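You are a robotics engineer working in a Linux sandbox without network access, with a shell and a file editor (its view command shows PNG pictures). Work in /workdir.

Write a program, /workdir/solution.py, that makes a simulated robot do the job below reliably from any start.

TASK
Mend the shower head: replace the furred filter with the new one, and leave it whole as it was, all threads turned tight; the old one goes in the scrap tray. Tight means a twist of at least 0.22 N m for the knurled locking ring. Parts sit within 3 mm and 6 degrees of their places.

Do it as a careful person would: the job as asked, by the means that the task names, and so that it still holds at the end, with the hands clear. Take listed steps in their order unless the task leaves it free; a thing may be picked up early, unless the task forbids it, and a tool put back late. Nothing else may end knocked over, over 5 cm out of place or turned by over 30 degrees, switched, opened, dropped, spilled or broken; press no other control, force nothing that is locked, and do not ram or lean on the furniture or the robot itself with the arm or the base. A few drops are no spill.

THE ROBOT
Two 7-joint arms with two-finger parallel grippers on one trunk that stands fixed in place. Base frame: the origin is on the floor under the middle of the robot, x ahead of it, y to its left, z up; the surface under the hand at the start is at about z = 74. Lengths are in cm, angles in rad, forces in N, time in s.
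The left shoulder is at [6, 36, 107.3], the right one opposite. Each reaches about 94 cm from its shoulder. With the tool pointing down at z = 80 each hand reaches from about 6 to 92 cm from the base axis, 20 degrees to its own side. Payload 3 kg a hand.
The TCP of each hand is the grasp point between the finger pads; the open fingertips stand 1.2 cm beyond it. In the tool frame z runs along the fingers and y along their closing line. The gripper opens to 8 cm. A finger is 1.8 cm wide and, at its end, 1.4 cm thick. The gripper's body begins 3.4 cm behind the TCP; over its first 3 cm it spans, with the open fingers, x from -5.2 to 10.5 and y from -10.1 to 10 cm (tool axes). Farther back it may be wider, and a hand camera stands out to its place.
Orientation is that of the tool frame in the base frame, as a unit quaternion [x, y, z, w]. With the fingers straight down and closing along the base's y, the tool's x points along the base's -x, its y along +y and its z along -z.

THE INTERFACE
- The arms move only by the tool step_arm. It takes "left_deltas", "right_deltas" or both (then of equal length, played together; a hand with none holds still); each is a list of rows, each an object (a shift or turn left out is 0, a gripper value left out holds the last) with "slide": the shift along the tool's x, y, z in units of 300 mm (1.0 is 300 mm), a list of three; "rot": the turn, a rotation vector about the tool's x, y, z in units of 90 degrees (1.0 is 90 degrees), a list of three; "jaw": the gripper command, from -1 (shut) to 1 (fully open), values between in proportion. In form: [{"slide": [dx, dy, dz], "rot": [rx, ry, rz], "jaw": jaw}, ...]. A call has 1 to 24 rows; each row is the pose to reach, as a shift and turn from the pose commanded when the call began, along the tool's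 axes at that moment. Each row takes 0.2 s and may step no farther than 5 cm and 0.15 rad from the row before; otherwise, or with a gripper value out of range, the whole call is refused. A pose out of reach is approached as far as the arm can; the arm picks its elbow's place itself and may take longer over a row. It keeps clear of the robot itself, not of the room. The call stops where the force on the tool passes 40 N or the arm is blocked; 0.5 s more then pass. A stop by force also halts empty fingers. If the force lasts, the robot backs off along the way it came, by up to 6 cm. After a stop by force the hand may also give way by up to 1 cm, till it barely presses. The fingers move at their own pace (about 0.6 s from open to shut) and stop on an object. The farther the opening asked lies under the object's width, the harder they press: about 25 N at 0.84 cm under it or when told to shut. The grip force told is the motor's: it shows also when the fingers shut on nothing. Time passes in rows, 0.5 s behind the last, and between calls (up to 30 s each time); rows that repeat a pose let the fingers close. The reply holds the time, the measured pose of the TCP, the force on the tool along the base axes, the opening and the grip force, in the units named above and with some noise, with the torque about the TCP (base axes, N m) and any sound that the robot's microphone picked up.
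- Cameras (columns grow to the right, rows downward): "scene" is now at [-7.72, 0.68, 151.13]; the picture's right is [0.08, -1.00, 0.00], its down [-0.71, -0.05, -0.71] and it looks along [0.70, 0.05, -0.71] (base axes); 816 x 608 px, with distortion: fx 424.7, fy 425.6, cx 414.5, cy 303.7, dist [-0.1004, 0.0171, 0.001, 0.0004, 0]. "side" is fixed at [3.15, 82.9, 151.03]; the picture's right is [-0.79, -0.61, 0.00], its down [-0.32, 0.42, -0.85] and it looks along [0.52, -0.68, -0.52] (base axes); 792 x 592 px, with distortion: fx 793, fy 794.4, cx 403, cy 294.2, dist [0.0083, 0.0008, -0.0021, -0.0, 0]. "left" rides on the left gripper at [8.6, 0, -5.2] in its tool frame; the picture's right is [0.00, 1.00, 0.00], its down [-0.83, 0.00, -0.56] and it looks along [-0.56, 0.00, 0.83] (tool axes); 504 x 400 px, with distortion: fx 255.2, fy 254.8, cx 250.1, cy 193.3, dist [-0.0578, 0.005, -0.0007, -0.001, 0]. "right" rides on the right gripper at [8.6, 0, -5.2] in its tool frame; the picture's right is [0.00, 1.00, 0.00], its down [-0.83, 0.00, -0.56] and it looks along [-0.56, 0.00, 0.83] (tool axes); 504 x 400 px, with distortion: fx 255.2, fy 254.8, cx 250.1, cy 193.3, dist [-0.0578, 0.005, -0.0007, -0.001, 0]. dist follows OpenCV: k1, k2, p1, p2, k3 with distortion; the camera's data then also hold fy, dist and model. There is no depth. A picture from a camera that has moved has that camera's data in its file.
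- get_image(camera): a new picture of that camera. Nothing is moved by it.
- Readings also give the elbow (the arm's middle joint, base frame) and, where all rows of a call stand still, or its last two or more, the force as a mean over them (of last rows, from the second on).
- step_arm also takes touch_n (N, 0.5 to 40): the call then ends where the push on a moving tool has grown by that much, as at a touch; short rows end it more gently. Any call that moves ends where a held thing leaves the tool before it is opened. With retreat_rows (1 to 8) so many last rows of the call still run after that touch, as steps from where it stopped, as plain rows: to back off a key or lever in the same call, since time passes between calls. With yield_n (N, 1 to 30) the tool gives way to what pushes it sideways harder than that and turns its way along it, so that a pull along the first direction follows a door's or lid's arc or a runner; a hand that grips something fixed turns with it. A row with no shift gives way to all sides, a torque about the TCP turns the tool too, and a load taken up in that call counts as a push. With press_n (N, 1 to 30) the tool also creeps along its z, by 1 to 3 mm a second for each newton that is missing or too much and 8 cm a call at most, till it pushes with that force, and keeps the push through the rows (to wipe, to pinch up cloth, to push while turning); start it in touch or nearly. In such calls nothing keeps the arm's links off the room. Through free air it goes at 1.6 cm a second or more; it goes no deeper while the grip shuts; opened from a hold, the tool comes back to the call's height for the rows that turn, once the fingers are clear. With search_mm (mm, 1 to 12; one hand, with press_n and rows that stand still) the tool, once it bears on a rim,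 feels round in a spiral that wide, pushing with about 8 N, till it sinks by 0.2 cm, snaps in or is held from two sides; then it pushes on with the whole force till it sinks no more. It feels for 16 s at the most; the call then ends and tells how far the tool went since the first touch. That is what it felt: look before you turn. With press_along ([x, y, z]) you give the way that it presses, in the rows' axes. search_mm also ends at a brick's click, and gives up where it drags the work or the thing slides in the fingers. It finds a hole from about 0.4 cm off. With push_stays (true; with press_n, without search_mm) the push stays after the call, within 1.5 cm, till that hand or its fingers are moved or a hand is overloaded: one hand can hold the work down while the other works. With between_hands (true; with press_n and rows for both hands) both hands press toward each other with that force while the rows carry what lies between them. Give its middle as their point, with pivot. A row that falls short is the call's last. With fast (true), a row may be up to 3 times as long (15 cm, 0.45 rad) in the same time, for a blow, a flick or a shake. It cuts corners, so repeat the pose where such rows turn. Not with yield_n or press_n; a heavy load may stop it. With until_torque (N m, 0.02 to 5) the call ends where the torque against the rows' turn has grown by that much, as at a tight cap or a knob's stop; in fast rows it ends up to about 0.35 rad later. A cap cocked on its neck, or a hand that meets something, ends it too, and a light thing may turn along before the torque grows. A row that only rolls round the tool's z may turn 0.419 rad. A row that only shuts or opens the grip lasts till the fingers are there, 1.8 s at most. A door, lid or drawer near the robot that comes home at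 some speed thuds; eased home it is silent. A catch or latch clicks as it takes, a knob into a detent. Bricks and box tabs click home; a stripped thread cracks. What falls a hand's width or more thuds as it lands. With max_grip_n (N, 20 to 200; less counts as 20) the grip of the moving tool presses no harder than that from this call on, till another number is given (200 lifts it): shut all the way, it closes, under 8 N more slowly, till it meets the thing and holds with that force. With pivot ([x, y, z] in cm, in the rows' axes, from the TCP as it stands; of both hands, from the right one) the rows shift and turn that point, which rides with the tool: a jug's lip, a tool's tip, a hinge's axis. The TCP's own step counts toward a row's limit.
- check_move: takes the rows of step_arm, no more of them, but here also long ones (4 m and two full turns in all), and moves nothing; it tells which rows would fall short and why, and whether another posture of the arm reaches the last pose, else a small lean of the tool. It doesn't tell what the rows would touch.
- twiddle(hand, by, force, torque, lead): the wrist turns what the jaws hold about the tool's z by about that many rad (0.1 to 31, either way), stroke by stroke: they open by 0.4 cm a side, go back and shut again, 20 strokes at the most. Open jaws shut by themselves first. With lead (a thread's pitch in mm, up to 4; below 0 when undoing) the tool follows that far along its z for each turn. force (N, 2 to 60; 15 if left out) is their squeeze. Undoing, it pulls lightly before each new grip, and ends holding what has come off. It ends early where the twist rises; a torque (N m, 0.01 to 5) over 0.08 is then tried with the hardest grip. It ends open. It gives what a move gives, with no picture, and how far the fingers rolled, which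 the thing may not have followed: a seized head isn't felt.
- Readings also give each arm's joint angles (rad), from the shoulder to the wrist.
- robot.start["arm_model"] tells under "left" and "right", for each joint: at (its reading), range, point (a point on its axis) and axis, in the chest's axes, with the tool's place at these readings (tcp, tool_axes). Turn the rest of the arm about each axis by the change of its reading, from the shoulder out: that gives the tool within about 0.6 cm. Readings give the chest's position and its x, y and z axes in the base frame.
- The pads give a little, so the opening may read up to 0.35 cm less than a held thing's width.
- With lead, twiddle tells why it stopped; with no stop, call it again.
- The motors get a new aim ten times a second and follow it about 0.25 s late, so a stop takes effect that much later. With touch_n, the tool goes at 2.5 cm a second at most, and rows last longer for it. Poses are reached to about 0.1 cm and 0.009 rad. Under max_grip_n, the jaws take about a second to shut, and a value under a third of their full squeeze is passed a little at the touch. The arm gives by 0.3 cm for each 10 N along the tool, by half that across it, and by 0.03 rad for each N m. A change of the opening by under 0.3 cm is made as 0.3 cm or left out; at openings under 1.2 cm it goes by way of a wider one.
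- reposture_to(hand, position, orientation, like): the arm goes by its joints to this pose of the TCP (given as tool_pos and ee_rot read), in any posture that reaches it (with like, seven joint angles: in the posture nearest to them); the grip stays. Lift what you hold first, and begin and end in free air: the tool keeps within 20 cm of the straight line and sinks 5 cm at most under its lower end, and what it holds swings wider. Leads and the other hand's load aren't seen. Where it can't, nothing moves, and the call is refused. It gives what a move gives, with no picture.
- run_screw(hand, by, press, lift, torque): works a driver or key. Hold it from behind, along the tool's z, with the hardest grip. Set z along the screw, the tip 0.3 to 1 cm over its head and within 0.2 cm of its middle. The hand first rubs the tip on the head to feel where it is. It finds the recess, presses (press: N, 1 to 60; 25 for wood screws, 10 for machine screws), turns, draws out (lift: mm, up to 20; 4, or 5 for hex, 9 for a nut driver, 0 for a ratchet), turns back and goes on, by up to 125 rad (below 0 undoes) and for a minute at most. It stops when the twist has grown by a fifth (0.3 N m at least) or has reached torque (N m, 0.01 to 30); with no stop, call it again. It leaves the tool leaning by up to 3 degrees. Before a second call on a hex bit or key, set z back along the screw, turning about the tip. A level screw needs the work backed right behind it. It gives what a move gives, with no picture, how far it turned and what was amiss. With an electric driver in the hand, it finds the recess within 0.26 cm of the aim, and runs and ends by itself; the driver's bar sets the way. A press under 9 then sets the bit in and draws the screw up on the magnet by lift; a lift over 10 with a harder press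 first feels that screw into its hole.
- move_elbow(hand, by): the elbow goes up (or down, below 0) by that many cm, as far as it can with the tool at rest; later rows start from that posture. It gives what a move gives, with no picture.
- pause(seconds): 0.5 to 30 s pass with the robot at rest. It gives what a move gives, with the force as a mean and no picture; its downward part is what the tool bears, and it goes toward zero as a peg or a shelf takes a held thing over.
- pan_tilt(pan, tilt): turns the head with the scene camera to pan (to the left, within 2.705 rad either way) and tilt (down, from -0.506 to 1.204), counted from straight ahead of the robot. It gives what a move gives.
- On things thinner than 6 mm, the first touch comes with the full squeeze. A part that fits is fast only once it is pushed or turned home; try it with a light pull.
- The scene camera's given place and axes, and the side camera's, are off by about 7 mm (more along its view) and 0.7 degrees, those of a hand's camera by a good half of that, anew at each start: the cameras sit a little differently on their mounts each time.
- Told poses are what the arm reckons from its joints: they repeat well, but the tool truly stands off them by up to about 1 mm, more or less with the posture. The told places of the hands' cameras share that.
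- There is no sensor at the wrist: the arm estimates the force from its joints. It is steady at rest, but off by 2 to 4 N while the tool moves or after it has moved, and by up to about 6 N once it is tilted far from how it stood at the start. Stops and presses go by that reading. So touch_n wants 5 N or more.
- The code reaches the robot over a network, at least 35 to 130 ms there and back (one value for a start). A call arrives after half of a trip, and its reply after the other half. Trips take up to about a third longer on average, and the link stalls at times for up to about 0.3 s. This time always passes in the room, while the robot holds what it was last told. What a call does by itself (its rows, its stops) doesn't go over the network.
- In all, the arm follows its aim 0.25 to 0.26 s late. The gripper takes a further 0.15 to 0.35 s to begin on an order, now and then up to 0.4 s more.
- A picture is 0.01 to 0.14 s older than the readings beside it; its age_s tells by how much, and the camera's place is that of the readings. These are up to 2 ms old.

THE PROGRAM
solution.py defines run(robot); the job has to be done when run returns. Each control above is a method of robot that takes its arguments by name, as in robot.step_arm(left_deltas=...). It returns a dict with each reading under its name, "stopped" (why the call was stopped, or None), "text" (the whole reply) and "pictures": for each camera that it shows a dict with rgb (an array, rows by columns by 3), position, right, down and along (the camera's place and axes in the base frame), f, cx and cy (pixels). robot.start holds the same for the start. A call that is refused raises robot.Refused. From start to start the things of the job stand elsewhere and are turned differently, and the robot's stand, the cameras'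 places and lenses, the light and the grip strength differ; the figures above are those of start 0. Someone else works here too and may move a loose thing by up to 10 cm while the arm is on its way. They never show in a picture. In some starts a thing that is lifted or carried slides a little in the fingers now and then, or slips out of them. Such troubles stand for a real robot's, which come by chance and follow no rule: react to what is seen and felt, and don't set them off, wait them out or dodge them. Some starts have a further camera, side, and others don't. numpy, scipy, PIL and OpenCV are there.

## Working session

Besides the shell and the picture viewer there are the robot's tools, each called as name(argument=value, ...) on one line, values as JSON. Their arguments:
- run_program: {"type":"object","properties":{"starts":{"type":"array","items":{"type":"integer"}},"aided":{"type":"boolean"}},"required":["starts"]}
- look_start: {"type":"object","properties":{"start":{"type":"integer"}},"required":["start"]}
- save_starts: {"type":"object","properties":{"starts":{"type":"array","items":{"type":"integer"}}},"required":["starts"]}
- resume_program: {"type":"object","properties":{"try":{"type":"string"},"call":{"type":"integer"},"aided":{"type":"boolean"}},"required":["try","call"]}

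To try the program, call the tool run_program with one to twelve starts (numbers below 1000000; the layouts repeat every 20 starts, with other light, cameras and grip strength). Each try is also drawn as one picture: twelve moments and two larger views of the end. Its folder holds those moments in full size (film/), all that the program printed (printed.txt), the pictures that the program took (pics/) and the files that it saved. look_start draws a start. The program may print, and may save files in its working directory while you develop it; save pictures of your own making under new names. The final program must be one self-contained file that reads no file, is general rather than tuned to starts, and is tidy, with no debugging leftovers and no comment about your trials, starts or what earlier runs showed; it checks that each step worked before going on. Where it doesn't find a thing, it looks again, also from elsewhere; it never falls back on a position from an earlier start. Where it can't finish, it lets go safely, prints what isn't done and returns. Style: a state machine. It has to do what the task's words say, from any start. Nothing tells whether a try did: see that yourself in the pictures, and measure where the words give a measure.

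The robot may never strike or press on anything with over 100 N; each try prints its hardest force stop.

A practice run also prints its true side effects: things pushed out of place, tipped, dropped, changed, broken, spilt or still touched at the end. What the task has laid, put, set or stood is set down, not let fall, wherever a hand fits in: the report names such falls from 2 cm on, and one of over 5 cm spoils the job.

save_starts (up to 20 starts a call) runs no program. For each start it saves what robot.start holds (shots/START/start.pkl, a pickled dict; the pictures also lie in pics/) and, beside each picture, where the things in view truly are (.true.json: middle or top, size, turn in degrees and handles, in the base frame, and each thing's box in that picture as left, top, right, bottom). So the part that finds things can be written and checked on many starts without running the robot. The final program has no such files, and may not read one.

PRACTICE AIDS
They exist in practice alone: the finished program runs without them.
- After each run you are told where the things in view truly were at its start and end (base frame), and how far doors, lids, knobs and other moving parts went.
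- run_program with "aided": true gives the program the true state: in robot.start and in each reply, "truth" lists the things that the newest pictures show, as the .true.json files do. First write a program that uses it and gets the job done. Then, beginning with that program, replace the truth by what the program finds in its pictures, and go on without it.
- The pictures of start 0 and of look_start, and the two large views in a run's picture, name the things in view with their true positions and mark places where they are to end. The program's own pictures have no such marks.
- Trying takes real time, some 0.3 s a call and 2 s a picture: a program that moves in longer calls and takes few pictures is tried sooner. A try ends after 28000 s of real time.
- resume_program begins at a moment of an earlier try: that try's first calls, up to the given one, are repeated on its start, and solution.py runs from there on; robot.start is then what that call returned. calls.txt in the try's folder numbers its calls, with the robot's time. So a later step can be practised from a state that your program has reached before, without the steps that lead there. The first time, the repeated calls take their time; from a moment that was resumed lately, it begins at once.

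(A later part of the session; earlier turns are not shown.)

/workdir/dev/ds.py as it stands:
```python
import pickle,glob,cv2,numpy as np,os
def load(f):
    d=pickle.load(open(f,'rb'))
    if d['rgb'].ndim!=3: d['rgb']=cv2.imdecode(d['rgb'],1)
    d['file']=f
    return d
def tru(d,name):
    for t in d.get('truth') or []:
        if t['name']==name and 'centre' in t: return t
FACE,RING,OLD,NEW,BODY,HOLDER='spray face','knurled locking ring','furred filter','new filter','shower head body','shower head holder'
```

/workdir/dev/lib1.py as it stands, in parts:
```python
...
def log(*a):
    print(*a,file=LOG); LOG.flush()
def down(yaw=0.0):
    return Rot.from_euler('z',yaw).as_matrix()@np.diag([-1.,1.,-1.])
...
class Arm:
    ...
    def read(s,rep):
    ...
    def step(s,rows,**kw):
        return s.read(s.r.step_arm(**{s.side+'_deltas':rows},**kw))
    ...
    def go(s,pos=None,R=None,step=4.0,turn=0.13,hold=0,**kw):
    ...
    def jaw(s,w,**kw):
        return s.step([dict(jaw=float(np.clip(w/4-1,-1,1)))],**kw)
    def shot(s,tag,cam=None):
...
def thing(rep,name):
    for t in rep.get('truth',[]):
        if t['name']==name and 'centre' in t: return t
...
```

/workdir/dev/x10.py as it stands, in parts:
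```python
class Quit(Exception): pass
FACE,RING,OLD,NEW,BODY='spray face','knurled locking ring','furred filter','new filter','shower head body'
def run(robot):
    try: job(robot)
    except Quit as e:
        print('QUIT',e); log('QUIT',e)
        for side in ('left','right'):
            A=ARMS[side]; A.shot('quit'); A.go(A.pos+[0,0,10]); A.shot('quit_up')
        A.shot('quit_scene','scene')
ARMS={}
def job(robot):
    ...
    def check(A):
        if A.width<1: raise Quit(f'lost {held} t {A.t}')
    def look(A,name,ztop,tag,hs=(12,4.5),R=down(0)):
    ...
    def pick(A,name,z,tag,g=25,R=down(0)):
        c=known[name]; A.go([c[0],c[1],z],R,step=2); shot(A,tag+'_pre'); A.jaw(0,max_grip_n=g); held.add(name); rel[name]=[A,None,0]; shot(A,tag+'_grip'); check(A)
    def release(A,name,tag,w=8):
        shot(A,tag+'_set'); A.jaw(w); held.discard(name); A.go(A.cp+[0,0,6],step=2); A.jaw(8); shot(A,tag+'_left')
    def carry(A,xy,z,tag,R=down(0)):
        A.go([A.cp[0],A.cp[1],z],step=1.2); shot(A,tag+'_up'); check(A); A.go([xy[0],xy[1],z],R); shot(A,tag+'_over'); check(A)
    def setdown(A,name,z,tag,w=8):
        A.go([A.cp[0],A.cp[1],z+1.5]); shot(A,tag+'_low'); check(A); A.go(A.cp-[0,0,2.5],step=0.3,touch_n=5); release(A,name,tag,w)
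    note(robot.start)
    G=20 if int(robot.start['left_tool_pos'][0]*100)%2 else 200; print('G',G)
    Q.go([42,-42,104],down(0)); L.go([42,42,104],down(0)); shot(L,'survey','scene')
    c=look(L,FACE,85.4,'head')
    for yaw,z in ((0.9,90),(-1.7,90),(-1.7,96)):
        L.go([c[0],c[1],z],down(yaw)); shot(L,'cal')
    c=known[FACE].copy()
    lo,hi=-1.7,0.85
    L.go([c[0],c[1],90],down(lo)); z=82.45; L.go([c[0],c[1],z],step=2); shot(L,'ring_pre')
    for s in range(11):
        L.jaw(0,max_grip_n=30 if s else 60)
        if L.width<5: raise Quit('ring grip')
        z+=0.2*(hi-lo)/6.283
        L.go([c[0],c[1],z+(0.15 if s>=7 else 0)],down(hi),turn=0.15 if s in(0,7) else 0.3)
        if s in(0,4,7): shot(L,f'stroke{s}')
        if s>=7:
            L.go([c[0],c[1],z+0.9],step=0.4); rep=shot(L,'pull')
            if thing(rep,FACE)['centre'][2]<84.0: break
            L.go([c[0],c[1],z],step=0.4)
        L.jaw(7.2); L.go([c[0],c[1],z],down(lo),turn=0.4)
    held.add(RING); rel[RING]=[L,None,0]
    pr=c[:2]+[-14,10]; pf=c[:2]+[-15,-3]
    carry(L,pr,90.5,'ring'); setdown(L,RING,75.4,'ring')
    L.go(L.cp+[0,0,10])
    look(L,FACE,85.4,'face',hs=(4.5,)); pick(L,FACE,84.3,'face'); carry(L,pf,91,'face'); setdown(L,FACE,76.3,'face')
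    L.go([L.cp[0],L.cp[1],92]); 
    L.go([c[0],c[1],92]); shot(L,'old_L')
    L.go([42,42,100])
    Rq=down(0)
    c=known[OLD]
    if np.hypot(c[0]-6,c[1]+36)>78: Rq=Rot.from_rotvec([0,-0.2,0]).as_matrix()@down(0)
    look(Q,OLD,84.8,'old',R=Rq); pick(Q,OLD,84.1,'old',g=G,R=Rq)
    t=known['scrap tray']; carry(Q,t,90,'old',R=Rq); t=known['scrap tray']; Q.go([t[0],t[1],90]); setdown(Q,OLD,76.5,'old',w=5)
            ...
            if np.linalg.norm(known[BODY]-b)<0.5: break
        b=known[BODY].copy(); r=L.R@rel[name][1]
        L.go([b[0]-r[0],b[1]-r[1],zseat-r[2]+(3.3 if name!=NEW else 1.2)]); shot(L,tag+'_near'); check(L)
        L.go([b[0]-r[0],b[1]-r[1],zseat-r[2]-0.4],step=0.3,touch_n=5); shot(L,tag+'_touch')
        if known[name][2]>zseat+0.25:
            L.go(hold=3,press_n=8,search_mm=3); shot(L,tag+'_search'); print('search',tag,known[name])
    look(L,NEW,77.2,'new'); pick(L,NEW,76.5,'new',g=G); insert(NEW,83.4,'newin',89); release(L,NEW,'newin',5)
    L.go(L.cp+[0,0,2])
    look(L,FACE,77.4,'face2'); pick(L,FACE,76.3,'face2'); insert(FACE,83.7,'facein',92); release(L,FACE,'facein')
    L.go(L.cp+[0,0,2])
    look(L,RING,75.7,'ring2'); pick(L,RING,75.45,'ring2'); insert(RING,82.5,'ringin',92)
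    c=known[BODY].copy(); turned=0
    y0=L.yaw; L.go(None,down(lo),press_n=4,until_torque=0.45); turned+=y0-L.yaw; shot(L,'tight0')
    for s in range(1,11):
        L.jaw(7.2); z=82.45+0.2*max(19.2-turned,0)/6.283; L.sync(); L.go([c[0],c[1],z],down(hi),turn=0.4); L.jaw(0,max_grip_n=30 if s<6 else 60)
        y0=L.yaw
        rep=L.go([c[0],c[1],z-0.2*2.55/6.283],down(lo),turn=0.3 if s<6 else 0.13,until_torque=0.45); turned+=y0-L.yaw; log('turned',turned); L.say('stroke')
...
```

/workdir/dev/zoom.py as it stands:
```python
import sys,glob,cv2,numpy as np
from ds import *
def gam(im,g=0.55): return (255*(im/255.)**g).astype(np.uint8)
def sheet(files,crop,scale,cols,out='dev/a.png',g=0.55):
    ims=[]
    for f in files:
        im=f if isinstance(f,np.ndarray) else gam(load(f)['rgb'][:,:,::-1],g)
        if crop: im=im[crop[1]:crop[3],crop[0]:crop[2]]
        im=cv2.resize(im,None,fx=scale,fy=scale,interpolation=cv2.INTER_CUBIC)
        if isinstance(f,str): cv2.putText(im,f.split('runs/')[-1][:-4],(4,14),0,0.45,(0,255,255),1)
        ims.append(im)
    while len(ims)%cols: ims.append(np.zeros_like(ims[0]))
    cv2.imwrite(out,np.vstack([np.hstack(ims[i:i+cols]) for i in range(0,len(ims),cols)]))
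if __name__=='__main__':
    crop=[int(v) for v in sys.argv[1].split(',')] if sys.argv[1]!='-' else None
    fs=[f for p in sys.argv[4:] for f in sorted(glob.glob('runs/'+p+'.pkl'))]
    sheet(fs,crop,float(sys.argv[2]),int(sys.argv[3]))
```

```bash
cd /workdir; cat > dev/x11.py <<'E'
def run(robot):
    L=Arm(robot,'left')
    def st(tag):
        rep=L.shot(tag); t=thing(rep,'spray face'); print(tag,L.pos,L.width,L.force,t and (t['centre'],t['yaw'],t['tilt']))
    st('start')
    L.jaw(5.0); st('open')
    L.go(L.cp+[0,0,1.0]); st('up')
E
cat dev/lib1.py dev/x11.py > solution.py
```

```text
(no output)
```

resume_program(try="012_start9", call=72, aided=true)

```text
start 9: the program ran to its end; ended at 104 s after 5 calls; force stops 0; side effects: shower face is still touched; picture: runs/017_start9/film.png
truly, at the start (base frame, cm): shower head holder middle [65.8, -2.8, 75.8], turned -107.0 degrees; shower head body middle [65.8, -2.8, 79.2], turned -107.0 degrees; new filter middle [63.0, 29.7, 75.8], turned -116.0 degrees; spray face middle [65.8, -2.8, 83.7], turned -107.0 degrees; knurled locking ring middle [65.8, -2.8, 81.9], turned -107.0 degrees; scrap tray top [58.8, -20.8, 74.4], turned -108.0 degrees; spares tray middle [63.0, 29.7, 74.6], turned -116.0 degrees; scrap tray middle [58.8, -20.8, 75.2], turned -108.0 degrees; shower head leaflet middle [87.9, 11.3, 87.3], turned -89.0 degrees; guest towel middle [64.4, -48.5, 76.4], its own corners [[52.7, -44.5, 74.7], [54.3, -54.9, 74.7], [75.0, -54.9, 76.5], [76.9, -42.6, 78.9]], 26% lying open; laundry tub middle [64.5, -48.7, 77.2], turned -90.0 degrees
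truly, at the end (base frame, cm): shower head holder middle [65.8, -2.8, 75.8], turned -107.0 degrees; shower head body middle [65.8, -2.8, 79.2], turned -107.0 degrees; new filter middle [63.0, 29.7, 75.8], turned -116.0 degrees; spray face middle [65.7, -3.3, 84.7], turned -103.0 degrees; knurled locking ring middle [51.8, 7.0, 74.8], turned -66.0 degrees; scrap tray top [58.8, -20.8, 74.4], turned -108.0 degrees; scrap tray middle [58.8, -20.8, 75.2], turned -108.0 degrees; shower head leaflet middle [87.9, 11.3, 87.3], turned -89.0 degrees; spares tray middle [63.0, 29.7, 74.6], turned -116.0 degrees; guest towel middle [64.4, -48.5, 76.4], its own corners [[52.7, -44.5, 74.7], [54.3, -54.9, 74.7], [75.0, -54.9, 76.5], [76.9, -42.6, 78.9]], 26% lying open; laundry tub middle [64.5, -48.7, 77.2], turned -90.0 degrees
start [65.85 -2.84 84.37] 4.28 [-0.8 -0.7  0.8] ([65.8, -2.9, 83.7], -103.0, 1)
open [65.85 -2.81 84.32] 4.96 [-0.6  0.6  0.8] ([65.8, -3.2, 83.7], -103.0, 2)
up [65.8  -2.91 85.26] 4.98 [-1.4 -0.2 -2.6] ([65.7, -3.3, 84.7], -103.0, 1)
```

```bash
cd /workdir; cat > dev/x11.py <<'E'
G=25; H=84.3; PRE=None; REL=15; N=40
def run(robot):
    L=Arm(robot,'left')
    def st():
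        rep=robot.get_image(camera='left'); t=thing(rep,'spray face'); return np.array(t['centre']),t['yaw']
    rng=np.random.default_rng(2)
    c,y=st(); out=[]; c0=np.array([65.8,-2.83,83.7])
    for k in range(N):
        rel=REL+rng.uniform(-4,4)
        yaw=np.radians(((y-rel)+15)%30-15)
        L.go([c0[0]+rng.uniform(-.1,.1),c0[1]+rng.uniform(-.12,.12),H],down(yaw),step=2)
        if PRE: L.jaw(PRE)
        L.jaw(0,max_grip_n=G); w=L.width; g=L.grip
        L.jaw(5.2); L.go(L.cp+[0,0,0.5])
        c2,y2=st(); out.append(f'{rel:.0f}:{w}')
        if c2[2]>83.95: print('STUCK',k,rel,w,g); break
        L.jaw(8)
        c,y=c2,y2
    print(' '.join(out))
E
cat dev/lib1.py dev/x11.py > solution.py
```

```text
(no output)
```

resume_program(try="012_start9", call=70, aided=true)

```text
start 9: the program ran to its end; ended at 309 s after 192 calls; force stops 0; side effects: shower face is still touched; picture: runs/018_start9/film.png
truly, at the start (base frame, cm): shower head holder middle [65.8, -2.8, 75.8], turned -107.0 degrees; shower head body middle [65.8, -2.8, 79.2], turned -107.0 degrees; new filter middle [63.0, 29.7, 75.8], turned -116.0 degrees; spray face middle [65.8, -2.8, 83.7], turned -107.0 degrees; knurled locking ring middle [65.8, -2.8, 81.9], turned -107.0 degrees; scrap tray top [58.8, -20.8, 74.4], turned -108.0 degrees; spares tray middle [63.0, 29.7, 74.6], turned -116.0 degrees; scrap tray middle [58.8, -20.8, 75.2], turned -108.0 degrees; shower head leaflet middle [87.9, 11.3, 87.3], turned -89.0 degrees; guest towel middle [64.4, -48.5, 76.4], its own corners [[52.7, -44.5, 74.7], [54.3, -54.9, 74.7], [75.0, -54.9, 76.5], [76.9, -42.6, 78.9]], 26% lying open; laundry tub middle [64.5, -48.7, 77.2], turned -90.0 degrees
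truly, at the end (base frame, cm): shower head holder middle [65.8, -2.8, 75.8], turned -107.0 degrees; shower head body middle [65.8, -2.8, 79.2], turned -105.0 degrees; new filter middle [63.0, 29.7, 75.8], turned -116.0 degrees; spray face middle [65.7, -2.6, 84.2], turned -101.0 degrees; knurled locking ring middle [51.8, 7.0, 74.8], turned -66.0 degrees; scrap tray top [58.8, -20.8, 74.4], turned -108.0 degrees; scrap tray middle [58.8, -20.8, 75.2], turned -108.0 degrees; shower head leaflet middle [87.9, 11.3, 87.3], turned -89.0 degrees; spares tray middle [63.0, 29.7, 74.6], turned -116.0 degrees; guest towel middle [64.4, -48.5, 76.4], its own corners [[52.7, -44.5, 74.7], [54.3, -54.9, 74.7], [75.0, -54.9, 76.5], [76.9, -42.6, 78.9]], 26% lying open; laundry tub middle [64.5, -48.7, 77.2], turned -90.0 degrees
STUCK 31 11.392107116504736 4.38 25.4
13:4.32 12:4.34 13:4.3 16:4.28 14:4.28 16:4.3 14:4.28 15:4.28 14:4.28 17:4.28 13:4.32 18:4.32 15:4.28 15:4.3 18:4.32 14:4.3 12:4.32 15:4.28 14:4.28 17:4.32 12:4.32 12:4.34 12:4.32 16:4.28 17:4.32 15:4.28 17:4.28 13:4.3 11:4.34 18:4.3 19:4.32 11:4.38
```

```bash
cd /workdir; cat > dev/x11.py <<'E'
H=84.3; N=160
def close(L):
    L.jaw(0,max_grip_n=25)
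def run(robot):
    L=Arm(robot,'left')
    def st():
        rep=robot.get_image(camera='left'); t=thing(rep,'spray face'); return np.array(t['centre']),t['yaw']
    rng=np.random.default_rng(3)
    c,y=st(); out=[]; c0=np.array([65.8,-2.83,83.7])
    for k in range(N):
        rel=rng.uniform(0,30)
        yaw=np.radians(((y-rel)+15)%30-15)
        L.go([c0[0]+rng.uniform(-.1,.1),c0[1]+rng.uniform(-.15,.15),H],down(yaw),step=2)
        close(L); w=L.width; g=L.grip
        L.jaw(6.0)
        out.append(f'{rel:.0f}:{w}:{g:.0f}')
        if k%4==3:
            L.go(L.cp+[0,0,0.5]); c,y=st()
            if c[2]>83.95 or np.linalg.norm(c-c0)>0.4: print('STUCK',k,c); break
    print(k,' '.join(out[-12:]))
E
cat dev/lib1.py dev/x11.py > solution.py
```

```text
(no output)
```

resume_program(try="012_start9", call=70, aided=true)

```text
start 9: the program ran to its end; ended at 116 s after 15 calls; force stops 0; side effects: shower face is still touched; picture: runs/019_start9/film.png
truly, at the start (base frame, cm): shower head holder middle [65.8, -2.8, 75.8], turned -107.0 degrees; shower head body middle [65.8, -2.8, 79.2], turned -107.0 degrees; new filter middle [63.0, 29.7, 75.8], turned -116.0 degrees; spray face middle [65.8, -2.8, 83.7], turned -107.0 degrees; knurled locking ring middle [65.8, -2.8, 81.9], turned -107.0 degrees; scrap tray top [58.8, -20.8, 74.4], turned -108.0 degrees; spares tray middle [63.0, 29.7, 74.6], turned -116.0 degrees; scrap tray middle [58.8, -20.8, 75.2], turned -108.0 degrees; shower head leaflet middle [87.9, 11.3, 87.3], turned -89.0 degrees; guest towel middle [64.4, -48.5, 76.4], its own corners [[52.7, -44.5, 74.7], [54.3, -54.9, 74.7], [75.0, -54.9, 76.5], [76.9, -42.6, 78.9]], 26% lying open; laundry tub middle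 [64.5, -48.7, 77.2], turned -90.0 degrees
truly, at the end (base frame, cm): shower head holder middle [65.8, -2.8, 75.8], turned -107.0 degrees; shower head body middle [65.8, -2.9, 79.3], turned -107.0 degrees; new filter middle [63.0, 29.7, 75.8], turned -116.0 degrees; spray face middle [66.0, -3.7, 84.3], turned -89.0 degrees; knurled locking ring middle [51.8, 7.0, 74.8], turned -66.0 degrees; scrap tray top [58.8, -20.8, 74.4], turned -108.0 degrees; scrap tray middle [58.8, -20.8, 75.2], turned -108.0 degrees; shower head leaflet middle [87.9, 11.3, 87.3], turned -89.0 degrees; spares tray middle [63.0, 29.7, 74.6], turned -116.0 degrees; guest towel middle [64.4, -48.5, 76.4], its own corners [[52.7, -44.5, 74.7], [54.3, -54.9, 74.7], [75.0, -54.9, 76.5], [76.9, -42.6, 78.9]], 26% lying open; laundry tub middle [64.5, -48.7, 77.2], turned -90.0 degrees
STUCK 3 [66.  -3.7 84.3]
3 3:4.42:26 17:4.28:25 14:4.3:26 3:4.3:25
```

```bash
cd /workdir; python3 dev/zoom.py 60,230,260,400 4 2 '012_start9/*face_pre' '011_start4/*newin_up'
```

```text
(no output)
```

View /workdir/dev/a.png

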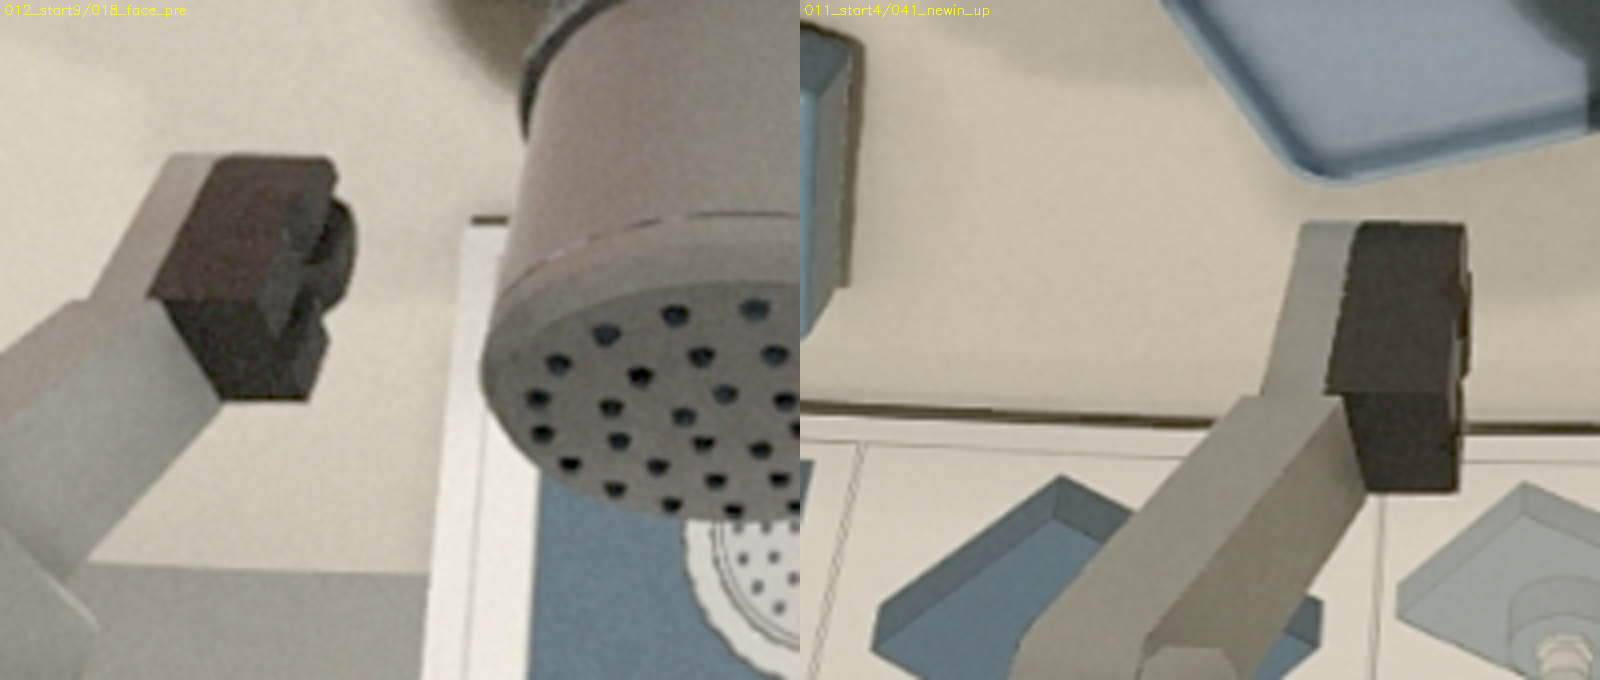

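```bash
cd /workdir; cat > dev/x11.py <<'E'
H=84.3; N=160
def close(L):
    L.jaw(0,max_grip_n=25)
def run(robot):
    L=Arm(robot,'left')
    def st():
        rep=robot.get_image(camera='left'); t=thing(rep,'spray face'); return np.array(t['centre']),t['yaw']
    rng=np.random.default_rng(3)
    c,y=st(); out=[]; c0=np.array([65.8,-2.83,83.7])
    for k in range(N):
        rel=rng.uniform(-5,5)
        yaw=np.radians(((y-rel)+15)%30-15)
        L.go([c0[0]+rng.uniform(-.1,.1),c0[1]+rng.uniform(-.15,.15),H],down(yaw),step=2)
        close(L); w=L.width; g=L.grip
        L.jaw(6.0)
        out.append(f'{rel:.0f}:{w}:{g:.0f}')
        if k%4==3:
            L.go(L.cp+[0,0,0.5]); c,y=st()
            if c[2]>83.95 or np.linalg.norm(c-c0)>0.4: print('STUCK',k,c); break
    print(k,' '.join(out[-12:]))
E
cat dev/lib1.py dev/x11.py > solution.py
```

```text
(no output)
```

resume_program(try="012_start9", call=70, aided=true)

```text
start 9: the program ran to its end; ended at 115 s after 15 calls; force stops 0; side effects: shower face is still touched; picture: runs/020_start9/film.png
truly, at the start (base frame, cm): shower head holder middle [65.8, -2.8, 75.8], turned -107.0 degrees; shower head body middle [65.8, -2.8, 79.2], turned -107.0 degrees; new filter middle [63.0, 29.7, 75.8], turned -116.0 degrees; spray face middle [65.8, -2.8, 83.7], turned -107.0 degrees; knurled locking ring middle [65.8, -2.8, 81.9], turned -107.0 degrees; scrap tray top [58.8, -20.8, 74.4], turned -108.0 degrees; spares tray middle [63.0, 29.7, 74.6], turned -116.0 degrees; scrap tray middle [58.8, -20.8, 75.2], turned -108.0 degrees; shower head leaflet middle [87.9, 11.3, 87.3], turned -89.0 degrees; guest towel middle [64.4, -48.5, 76.4], its own corners [[52.7, -44.5, 74.7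], [54.3, -54.9, 74.7], [75.0, -54.9, 76.5], [76.9, -42.6, 78.9]], 26% lying open; laundry tub middle [64.5, -48.7, 77.2], turned -90.0 degrees
truly, at the end (base frame, cm): shower head holder middle [65.8, -2.8, 75.8], turned -107.0 degrees; shower head body middle [65.8, -2.9, 79.2], turned -106.0 degrees; new filter middle [63.0, 29.7, 75.8], turned -116.0 degrees; spray face middle [65.7, -3.6, 84.3], turned -104.0 degrees; knurled locking ring middle [51.8, 7.0, 74.8], turned -66.0 degrees; scrap tray top [58.8, -20.8, 74.4], turned -108.0 degrees; scrap tray middle [58.8, -20.8, 75.2], turned -108.0 degrees; shower head leaflet middle [87.9, 11.3, 87.3], turned -89.0 degrees; spares tray middle [63.0, 29.7, 74.6], turned -116.0 degrees; guest towel middle [64.4, -48.5, 76.4], its own corners [[52.7, -44.5, 74.7], [54.3, -54.9, 74.7], [75.0, -54.9, 76.5], [76.9, -42.6, 78.9]], 26% lying open; laundry tub middle [64.5, -48.7, 77.2], turned -90.0 degrees
STUCK 3 [65.7 -3.6 84.3]
3 -4:4.42:26 1:4.38:26 -0:4.4:26 -4:4.4:26
```

```bash
cd /workdir; cat > dev/x11.py <<'E'
H=84.3; N=120
rng=np.random.default_rng(3)
def close(L):
    w0=5.2+rng.uniform(0,0.3)
    L.step([dict(jaw=w/4-1) for w in np.arange(w0,3.7,-0.32)],max_grip_n=25)
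def run(robot):
    L=Arm(robot,'left')
    def st():
        rep=robot.get_image(camera='left'); t=thing(rep,'spray face'); return np.array(t['centre']),t['yaw']
    c,y=st(); out=[]; c0=np.array([65.8,-2.83,83.7])
    for k in range(N):
        rel=rng.uniform(0,30)
        yaw=np.radians(((y-rel)+15)%30-15)
        L.go([c0[0]+rng.uniform(-.1,.1),c0[1]+rng.uniform(-.15,.15),H],down(yaw),step=2)
        t=L.t; close(L); w=L.width; g=L.grip; t=L.t-t
        L.jaw(6.0)
        out.append(f'{rel:.0f}:{w}:{g:.0f}:{t:.1f}')
        if k%4==3:
            L.go(L.cp+[0,0,0.5]); c,y=st()
            if c[2]>83.95 or np.linalg.norm(c-c0)>0.4: print('STUCK',k,c); break
    print(k,' '.join(out[-12:]))
E
cat dev/lib1.py dev/x11.py > solution.py
```

```text
(no output)
```

resume_program(try="012_start9", call=70, aided=true)

```text
start 9: the program ran to its end; ended at 266 s after 127 calls; force stops 0; side effects: shower face is still touched; picture: runs/021_start9/film.png
truly, at the start (base frame, cm): shower head holder middle [65.8, -2.8, 75.8], turned -107.0 degrees; shower head body middle [65.8, -2.8, 79.2], turned -107.0 degrees; new filter middle [63.0, 29.7, 75.8], turned -116.0 degrees; spray face middle [65.8, -2.8, 83.7], turned -107.0 degrees; knurled locking ring middle [65.8, -2.8, 81.9], turned -107.0 degrees; scrap tray top [58.8, -20.8, 74.4], turned -108.0 degrees; spares tray middle [63.0, 29.7, 74.6], turned -116.0 degrees; scrap tray middle [58.8, -20.8, 75.2], turned -108.0 degrees; shower head leaflet middle [87.9, 11.3, 87.3], turned -89.0 degrees; guest towel middle [64.4, -48.5, 76.4], its own corners [[52.7, -44.5, 74.7], [54.3, -54.9, 74.7], [75.0, -54.9, 76.5], [76.9, -42.6, 78.9]], 26% lying open; laundry tub middle [64.5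, -48.7, 77.2], turned -90.0 degrees
truly, at the end (base frame, cm): shower head holder middle [65.8, -2.8, 75.8], turned -107.0 degrees; shower head body middle [65.8, -3.0, 79.3], turned -107.0 degrees; new filter middle [63.0, 29.7, 75.8], turned -116.0 degrees; spray face middle [65.8, -3.6, 84.3], turned -95.0 degrees; knurled locking ring middle [51.8, 7.0, 74.8], turned -66.0 degrees; scrap tray top [58.8, -20.8, 74.4], turned -108.0 degrees; scrap tray middle [58.8, -20.8, 75.2], turned -108.0 degrees; shower head leaflet middle [87.9, 11.3, 87.3], turned -89.0 degrees; spares tray middle [63.0, 29.7, 74.6], turned -116.0 degrees; guest towel middle [64.4, -48.5, 76.4], its own corners [[52.7, -44.5, 74.7], [54.3, -54.9, 74.7], [75.0, -54.9, 76.5], [76.9, -42.6, 78.9]], 26% lying open; laundry tub middle [64.5, -48.7, 77.2], turned -90.0 degrees
STUCK 35 [65.8 -3.6 84.3]
35 17:4.32:22:6.8 14:4.28:26:2.2 1:4.44:26:2.2 12:4.32:26:2.2 10:4.36:21:2.0 16:4.32:26:2.0 28:4.44:26:2.0 25:4.42:26:2.2 8:4.38:26:2.0 17:4.32:25:2.2 21:4.36:25:2.1 12:4.36:24:2.0
```

```bash
cd /workdir; python3 - <<'E'
s=open('dev/x11.py').read()
s=s.replace("H=84.3; N=120","H=84.8; N=160")
s=s.replace("""    w0=5.2+rng.uniform(0,0.3)
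    L.step([dict(jaw=w/4-1) for w in np.arange(w0,3.7,-0.32)],max_grip_n=25)""","    L.jaw(0,max_grip_n=25)")
s=s.replace("L.jaw(6.0)","L.jaw(rng.uniform(5.6,6.4))")
open('dev/x11.py','w').write(s)
E
cat dev/lib1.py dev/x11.py > solution.py
```

```text
(no output)
```

resume_program(try="012_start9", call=70, aided=true)

```text
start 9: the program ran to its end; ended at 743 s after 561 calls; force stops 0; side effects: none; picture: runs/022_start9/film.png
truly, at the start (base frame, cm): shower head holder middle [65.8, -2.8, 75.8], turned -107.0 degrees; shower head body middle [65.8, -2.8, 79.2], turned -107.0 degrees; new filter middle [63.0, 29.7, 75.8], turned -116.0 degrees; spray face middle [65.8, -2.8, 83.7], turned -107.0 degrees; knurled locking ring middle [65.8, -2.8, 81.9], turned -107.0 degrees; scrap tray top [58.8, -20.8, 74.4], turned -108.0 degrees; spares tray middle [63.0, 29.7, 74.6], turned -116.0 degrees; scrap tray middle [58.8, -20.8, 75.2], turned -108.0 degrees; shower head leaflet middle [87.9, 11.3, 87.3], turned -89.0 degrees; guest towel middle [64.4, -48.5, 76.4], its own corners [[52.7, -44.5, 74.7], [54.3, -54.9, 74.7], [75.0, -54.9, 76.5], [76.9, -42.6, 78.9]], 26% lying open; laundry tub middle [64.5, -48.7, 77.2], turned -90.0 degrees
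truly, at the end (base frame, cm): shower head holder middle [65.8, -2.8, 75.8], turned -107.0 degrees; shower head body middle [65.8, -2.9, 79.2], turned -107.0 degrees; new filter middle [63.0, 29.7, 75.8], turned -116.0 degrees; spray face middle [65.8, -2.9, 83.7], turned -106.0 degrees; knurled locking ring middle [51.8, 7.0, 74.8], turned -66.0 degrees; scrap tray top [58.8, -20.8, 74.4], turned -108.0 degrees; scrap tray middle [58.8, -20.8, 75.2], turned -108.0 degrees; shower head leaflet middle [87.9, 11.3, 87.3], turned -89.0 degrees; spares tray middle [63.0, 29.7, 74.6], turned -116.0 degrees; guest towel middle [64.4, -48.5, 76.4], its own corners [[52.7, -44.5, 74.7], [54.3, -54.9, 74.7], [75.0, -54.9, 76.5], [76.9, -42.6, 78.9]], 26% lying open; laundry tub middle [64.5, -48.7, 77.2], turned -90.0 degrees
159 2:4.38:26:1.6 22:4.36:25:1.8 12:4.3:26:1.4 26:4.38:25:1.6 14:4.28:24:1.6 14:4.28:25:1.6 0:4.38:25:1.6 4:4.38:26:1.6 12:4.32:26:1.6 24:4.36:26:1.6 18:4.3:26:1.6 9:4.36:25:1.6
```

```bash
cd /workdir; sed -n '/ringin_over/,$p' runs/012_start11/log.txt | cut -c1-200 | grep -v "^stroke" | head -40
python3 - <<'E'
s=open('dev/x10.py').read()
s=s.replace("pick(L,FACE,84.3,'face'); carry(L,pf,91,'face'); setdown(L,FACE,76.3,'face')","pick(L,FACE,84.8,'face'); carry(L,pf,91,'face'); setdown(L,FACE,76.8,'face')")
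s=s.replace("pick(L,FACE,76.3,'face2')","pick(L,FACE,76.8,'face2')")
s=s.replace("""        for side in ('left','right'):
            A=ARMS[side]; A.shot('quit'); A.go(A.pos+[0,0,10]); A.shot('quit_up')
        A.shot('quit_scene','scene')""","""        A,name=e.args[1:]
        A.jaw(8); A.go(A.pos+[0,0,5]); t=thing(A.shot('quit_up'),name); 
        A.go([42,42 if A.side=='left' else -42,104],down(0)); t=thing(A.shot('quit_scene','scene'),name) or t
        print(t)
        if t:
            c=t['centre']; A=ARMS['left' if c[1]>-12 else 'right']
            for h in (96,88): A.go([c[0],c[1],96]); A.go([c[0],c[1],h]); A.shot('quit_look')
            A.go([c[0],c[1],100])""")
s=s.replace("print('QUIT',e); log('QUIT',e)","print('QUIT',e.args[0]); log('QUIT',e.args[0])")
s=s.replace("if A.width<1: raise Quit(f'lost {held} t {A.t}')","if A.width<1 or 'left the tool' in A.last.get('text','') or A.grip<5: raise Quit(f'lost {held} t {A.t} at {A.pos}',A,list(held)[0])")
s=s.replace("raise Quit('ring grip')","raise Quit('ring grip',L,RING)")
s=s.replace("    G=20 if int(robot.start['left_tool_pos'][0]*100)%2 else 200; print('G',G)\n","    G=25\n")
open('dev/x10.py','w').write(s)
E
cat dev/lib1.py dev/x10.py > solution.py
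```

```text
062_ringin_over left t 202.3 pos [59.21 -4.61 91.97] yaw 0.002 F [-0.6 -0.8  0.3] M [ 0.33  0.09 -0.03] w 5.73 g 25.1
       holder [59.2, -4.7, 75.8] y-102 t0 | body [59.2, -4.7, 79.2] y-101 t0 | new [59.2, -4.7, 83.4] y-59 t0 | face [59.2, -4.7, 83.7] y-101 t0 | ring [59.1, -4.6, 91.3] y-64 t0 | fur [57.4, -24.1, 7
063_ringin_near left t 203.4 pos [59.32 -4.66 86.47] yaw 0.002 F [ 0.  -0.3  0. ] M [ 0.17 -0.06 -0.06] w 5.73 g 25.4
       holder [59.2, -4.7, 75.8] y-102 t0 | body [59.2, -4.7, 79.2] y-101 t0 | new [59.2, -4.7, 83.4] y-59 t0 | face [59.2, -4.7, 83.7] y-101 t0 | ring [59.3, -4.6, 85.9] y-64 t0 | fur [57.4, -24.1, 7
   >> 206.9 stopped in row 13 (left hand): the force on the tool changed by as much as was asked; the commanded pose now lies on the row's line, as far along as the tool got
064_ringin_touch left t 206.9 pos [59.36 -4.73 83.13] yaw 0.002 F [-0.3 -1.8  1.1] M [ 0.24  0.03 -0.16] w 5.73 g 25.2
       holder [59.2, -4.7, 75.8] y-102 t0 | body [59.3, -4.7, 79.2] y-102 t1 | new [59.3, -4.7, 83.4] y-54 t1 | face [59.4, -4.7, 83.7] y-102 t1 | ring [59.3, -4.7, 82.5] y-64 t1 | fur [57.4, -24.1, 7
065_tight0 left t 210.5 pos [59.22 -4.79 83.06] yaw -1.705 F [-4.1 -1.2  2.6] M [ 0.21 -0.04 -0.09] w 5.73 g 25.6
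       holder [59.2, -4.7, 75.8] y-102 t0 | body [59.2, -4.7, 79.2] y-105 t0 | new [59.2, -4.8, 83.4] y-56 t0 | face [59.3, -4.7, 83.7] y-104 t0 | ring [59.2, -4.7, 82.5] y-162 t0 | fur [57.4, -24.1, 
turned 4.2629009408792715
066_tight1 left t 219.6 pos [59.21 -4.75 82.8 ] yaw -1.698 F [-5.4 -3.5 -0.1] M [0.24 0.31 0.02] w 5.74 g 28.4
       holder [59.2, -4.7, 75.8] y-102 t0 | body [59.2, -4.6, 79.2] y-102 t2 | new [59.3, -4.5, 83.4] y-51 t2 | face [59.3, -4.5, 83.7] y-101 t2 | ring [59.2, -4.5, 82.4] y52 t2 | fur [57.4, -24.1, 75
SLID
turned 6.820000921185695
turned 9.378140117419719
067_tight3 left t 237.2 pos [59.22 -4.89 82.75] yaw -1.702 F [-7.2 -6.6 -0.3] M [ 0.1   0.32 -0.02] w 5.71 g 28.4
       holder [59.2, -4.7, 75.8] y-102 t0 | body [59.2, -4.6, 79.3] y-101 t4 | new [59.3, -4.4, 83.5] y-50 t4 | face [59.3, -4.4, 83.8] y-100 t4 | ring [59.3, -4.4, 82.3] y118 t4 | fur [57.4, -24.1, 7
SLID
turned 11.950886984708431
turned 14.520303894016024
068_tight5 left t 254.1 pos [58.95 -4.96 82.65] yaw -1.714 F [-5.9 -1.9  0. ] M [0.31 0.37 0.03] w 5.59 g 26.9
       holder [59.1, -4.6, 75.8] y-102 t0 | body [59.1, -4.5, 79.3] y-103 t2 | new [59.1, -4.4, 83.5] y-49 t2 | face [59.1, -4.4, 83.8] y-99 t2 | ring [59.0, -4.4, 82.1] y-175 t2 | fur [57.4, -24.1, 7
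turned 17.094046273721656
   >> 273.8 stopped in row 17 (left hand): the torque grew by the amount asked; the commanded pose is now the measured one
turned 19.040958264945942
069_tight7 left t 273.8 pos [59.21 -4.83 82.38] yaw -1.087 F [0.3 0.3 1.5] M [0.27 0.03 0.13] w 5.58 g 26.7
       holder [59.0, -4.4, 75.8] y-107 t0 | body [59.0, -4.4, 79.2] y-105 t1 | new [59.0, -4.4, 83.4] y-54 t1 | face [59.0, -4.4, 83.7] y-100 t1 | ring [58.9, -4.4, 81.9] y-75 t1 | fur [57.4, -24.1, 7
070_done left t 276.7 pos [59.26 -4.7  90.18] yaw -1.087 F [-0.3 -0.3 -0.4] M [-0.02  0.04 -0.11] w 7.98 g 0.1
       holder [59.0, -4.4, 75.8] y-107 t0 | body [59.0, -4.4, 79.2] y-107 t0 | new [58.9, -4.5, 83.4] y-55 t0 | face [59.0, -4.5, 83.7] y-102 t0 | ring [59.0, -4.4, 81.9] y-77 t0 | fur [57.4, -24.1, 7
071_done2 left t 279.3 pos [59.22 -4.68 97.08] yaw -0.004 F [-0.7 -1.3 -0.5] M [ 0.32  0.04 -0.11] w 7.98 g 0.0
       holder [59.0, -4.4, 75.8] y-107 t0 | body [59.0, -4.4, 79.2] y-107 t0 | new [58.9, -4.5, 83.4] y-55 t0 | face [59.0, -4.5, 83.7] y-102 t0 | ring [59.0, -4.4, 81.9] y-77 t0 | fur [57.4, -24.1, 7
072_end left t 283.4 pos [ 42.05  42.01 103.94] yaw -0.002 F [-0.8 -1.7  0.1] M [ 0.34  0.1  -0.2 ] w 7.98 g 0.1
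       holder [59.0, -4.4, 75.8] y-107 t0 | body [59.0, -4.4, 79.2] y-107 t0 | new [58.9, -4.5, 83.4] y-55 t0 | face [59.0, -4.5, 83.7] y-102 t0 | ring [59.0, -4.4, 81.9] y-77 t0 | fur [57.4, -24.1, 7
```

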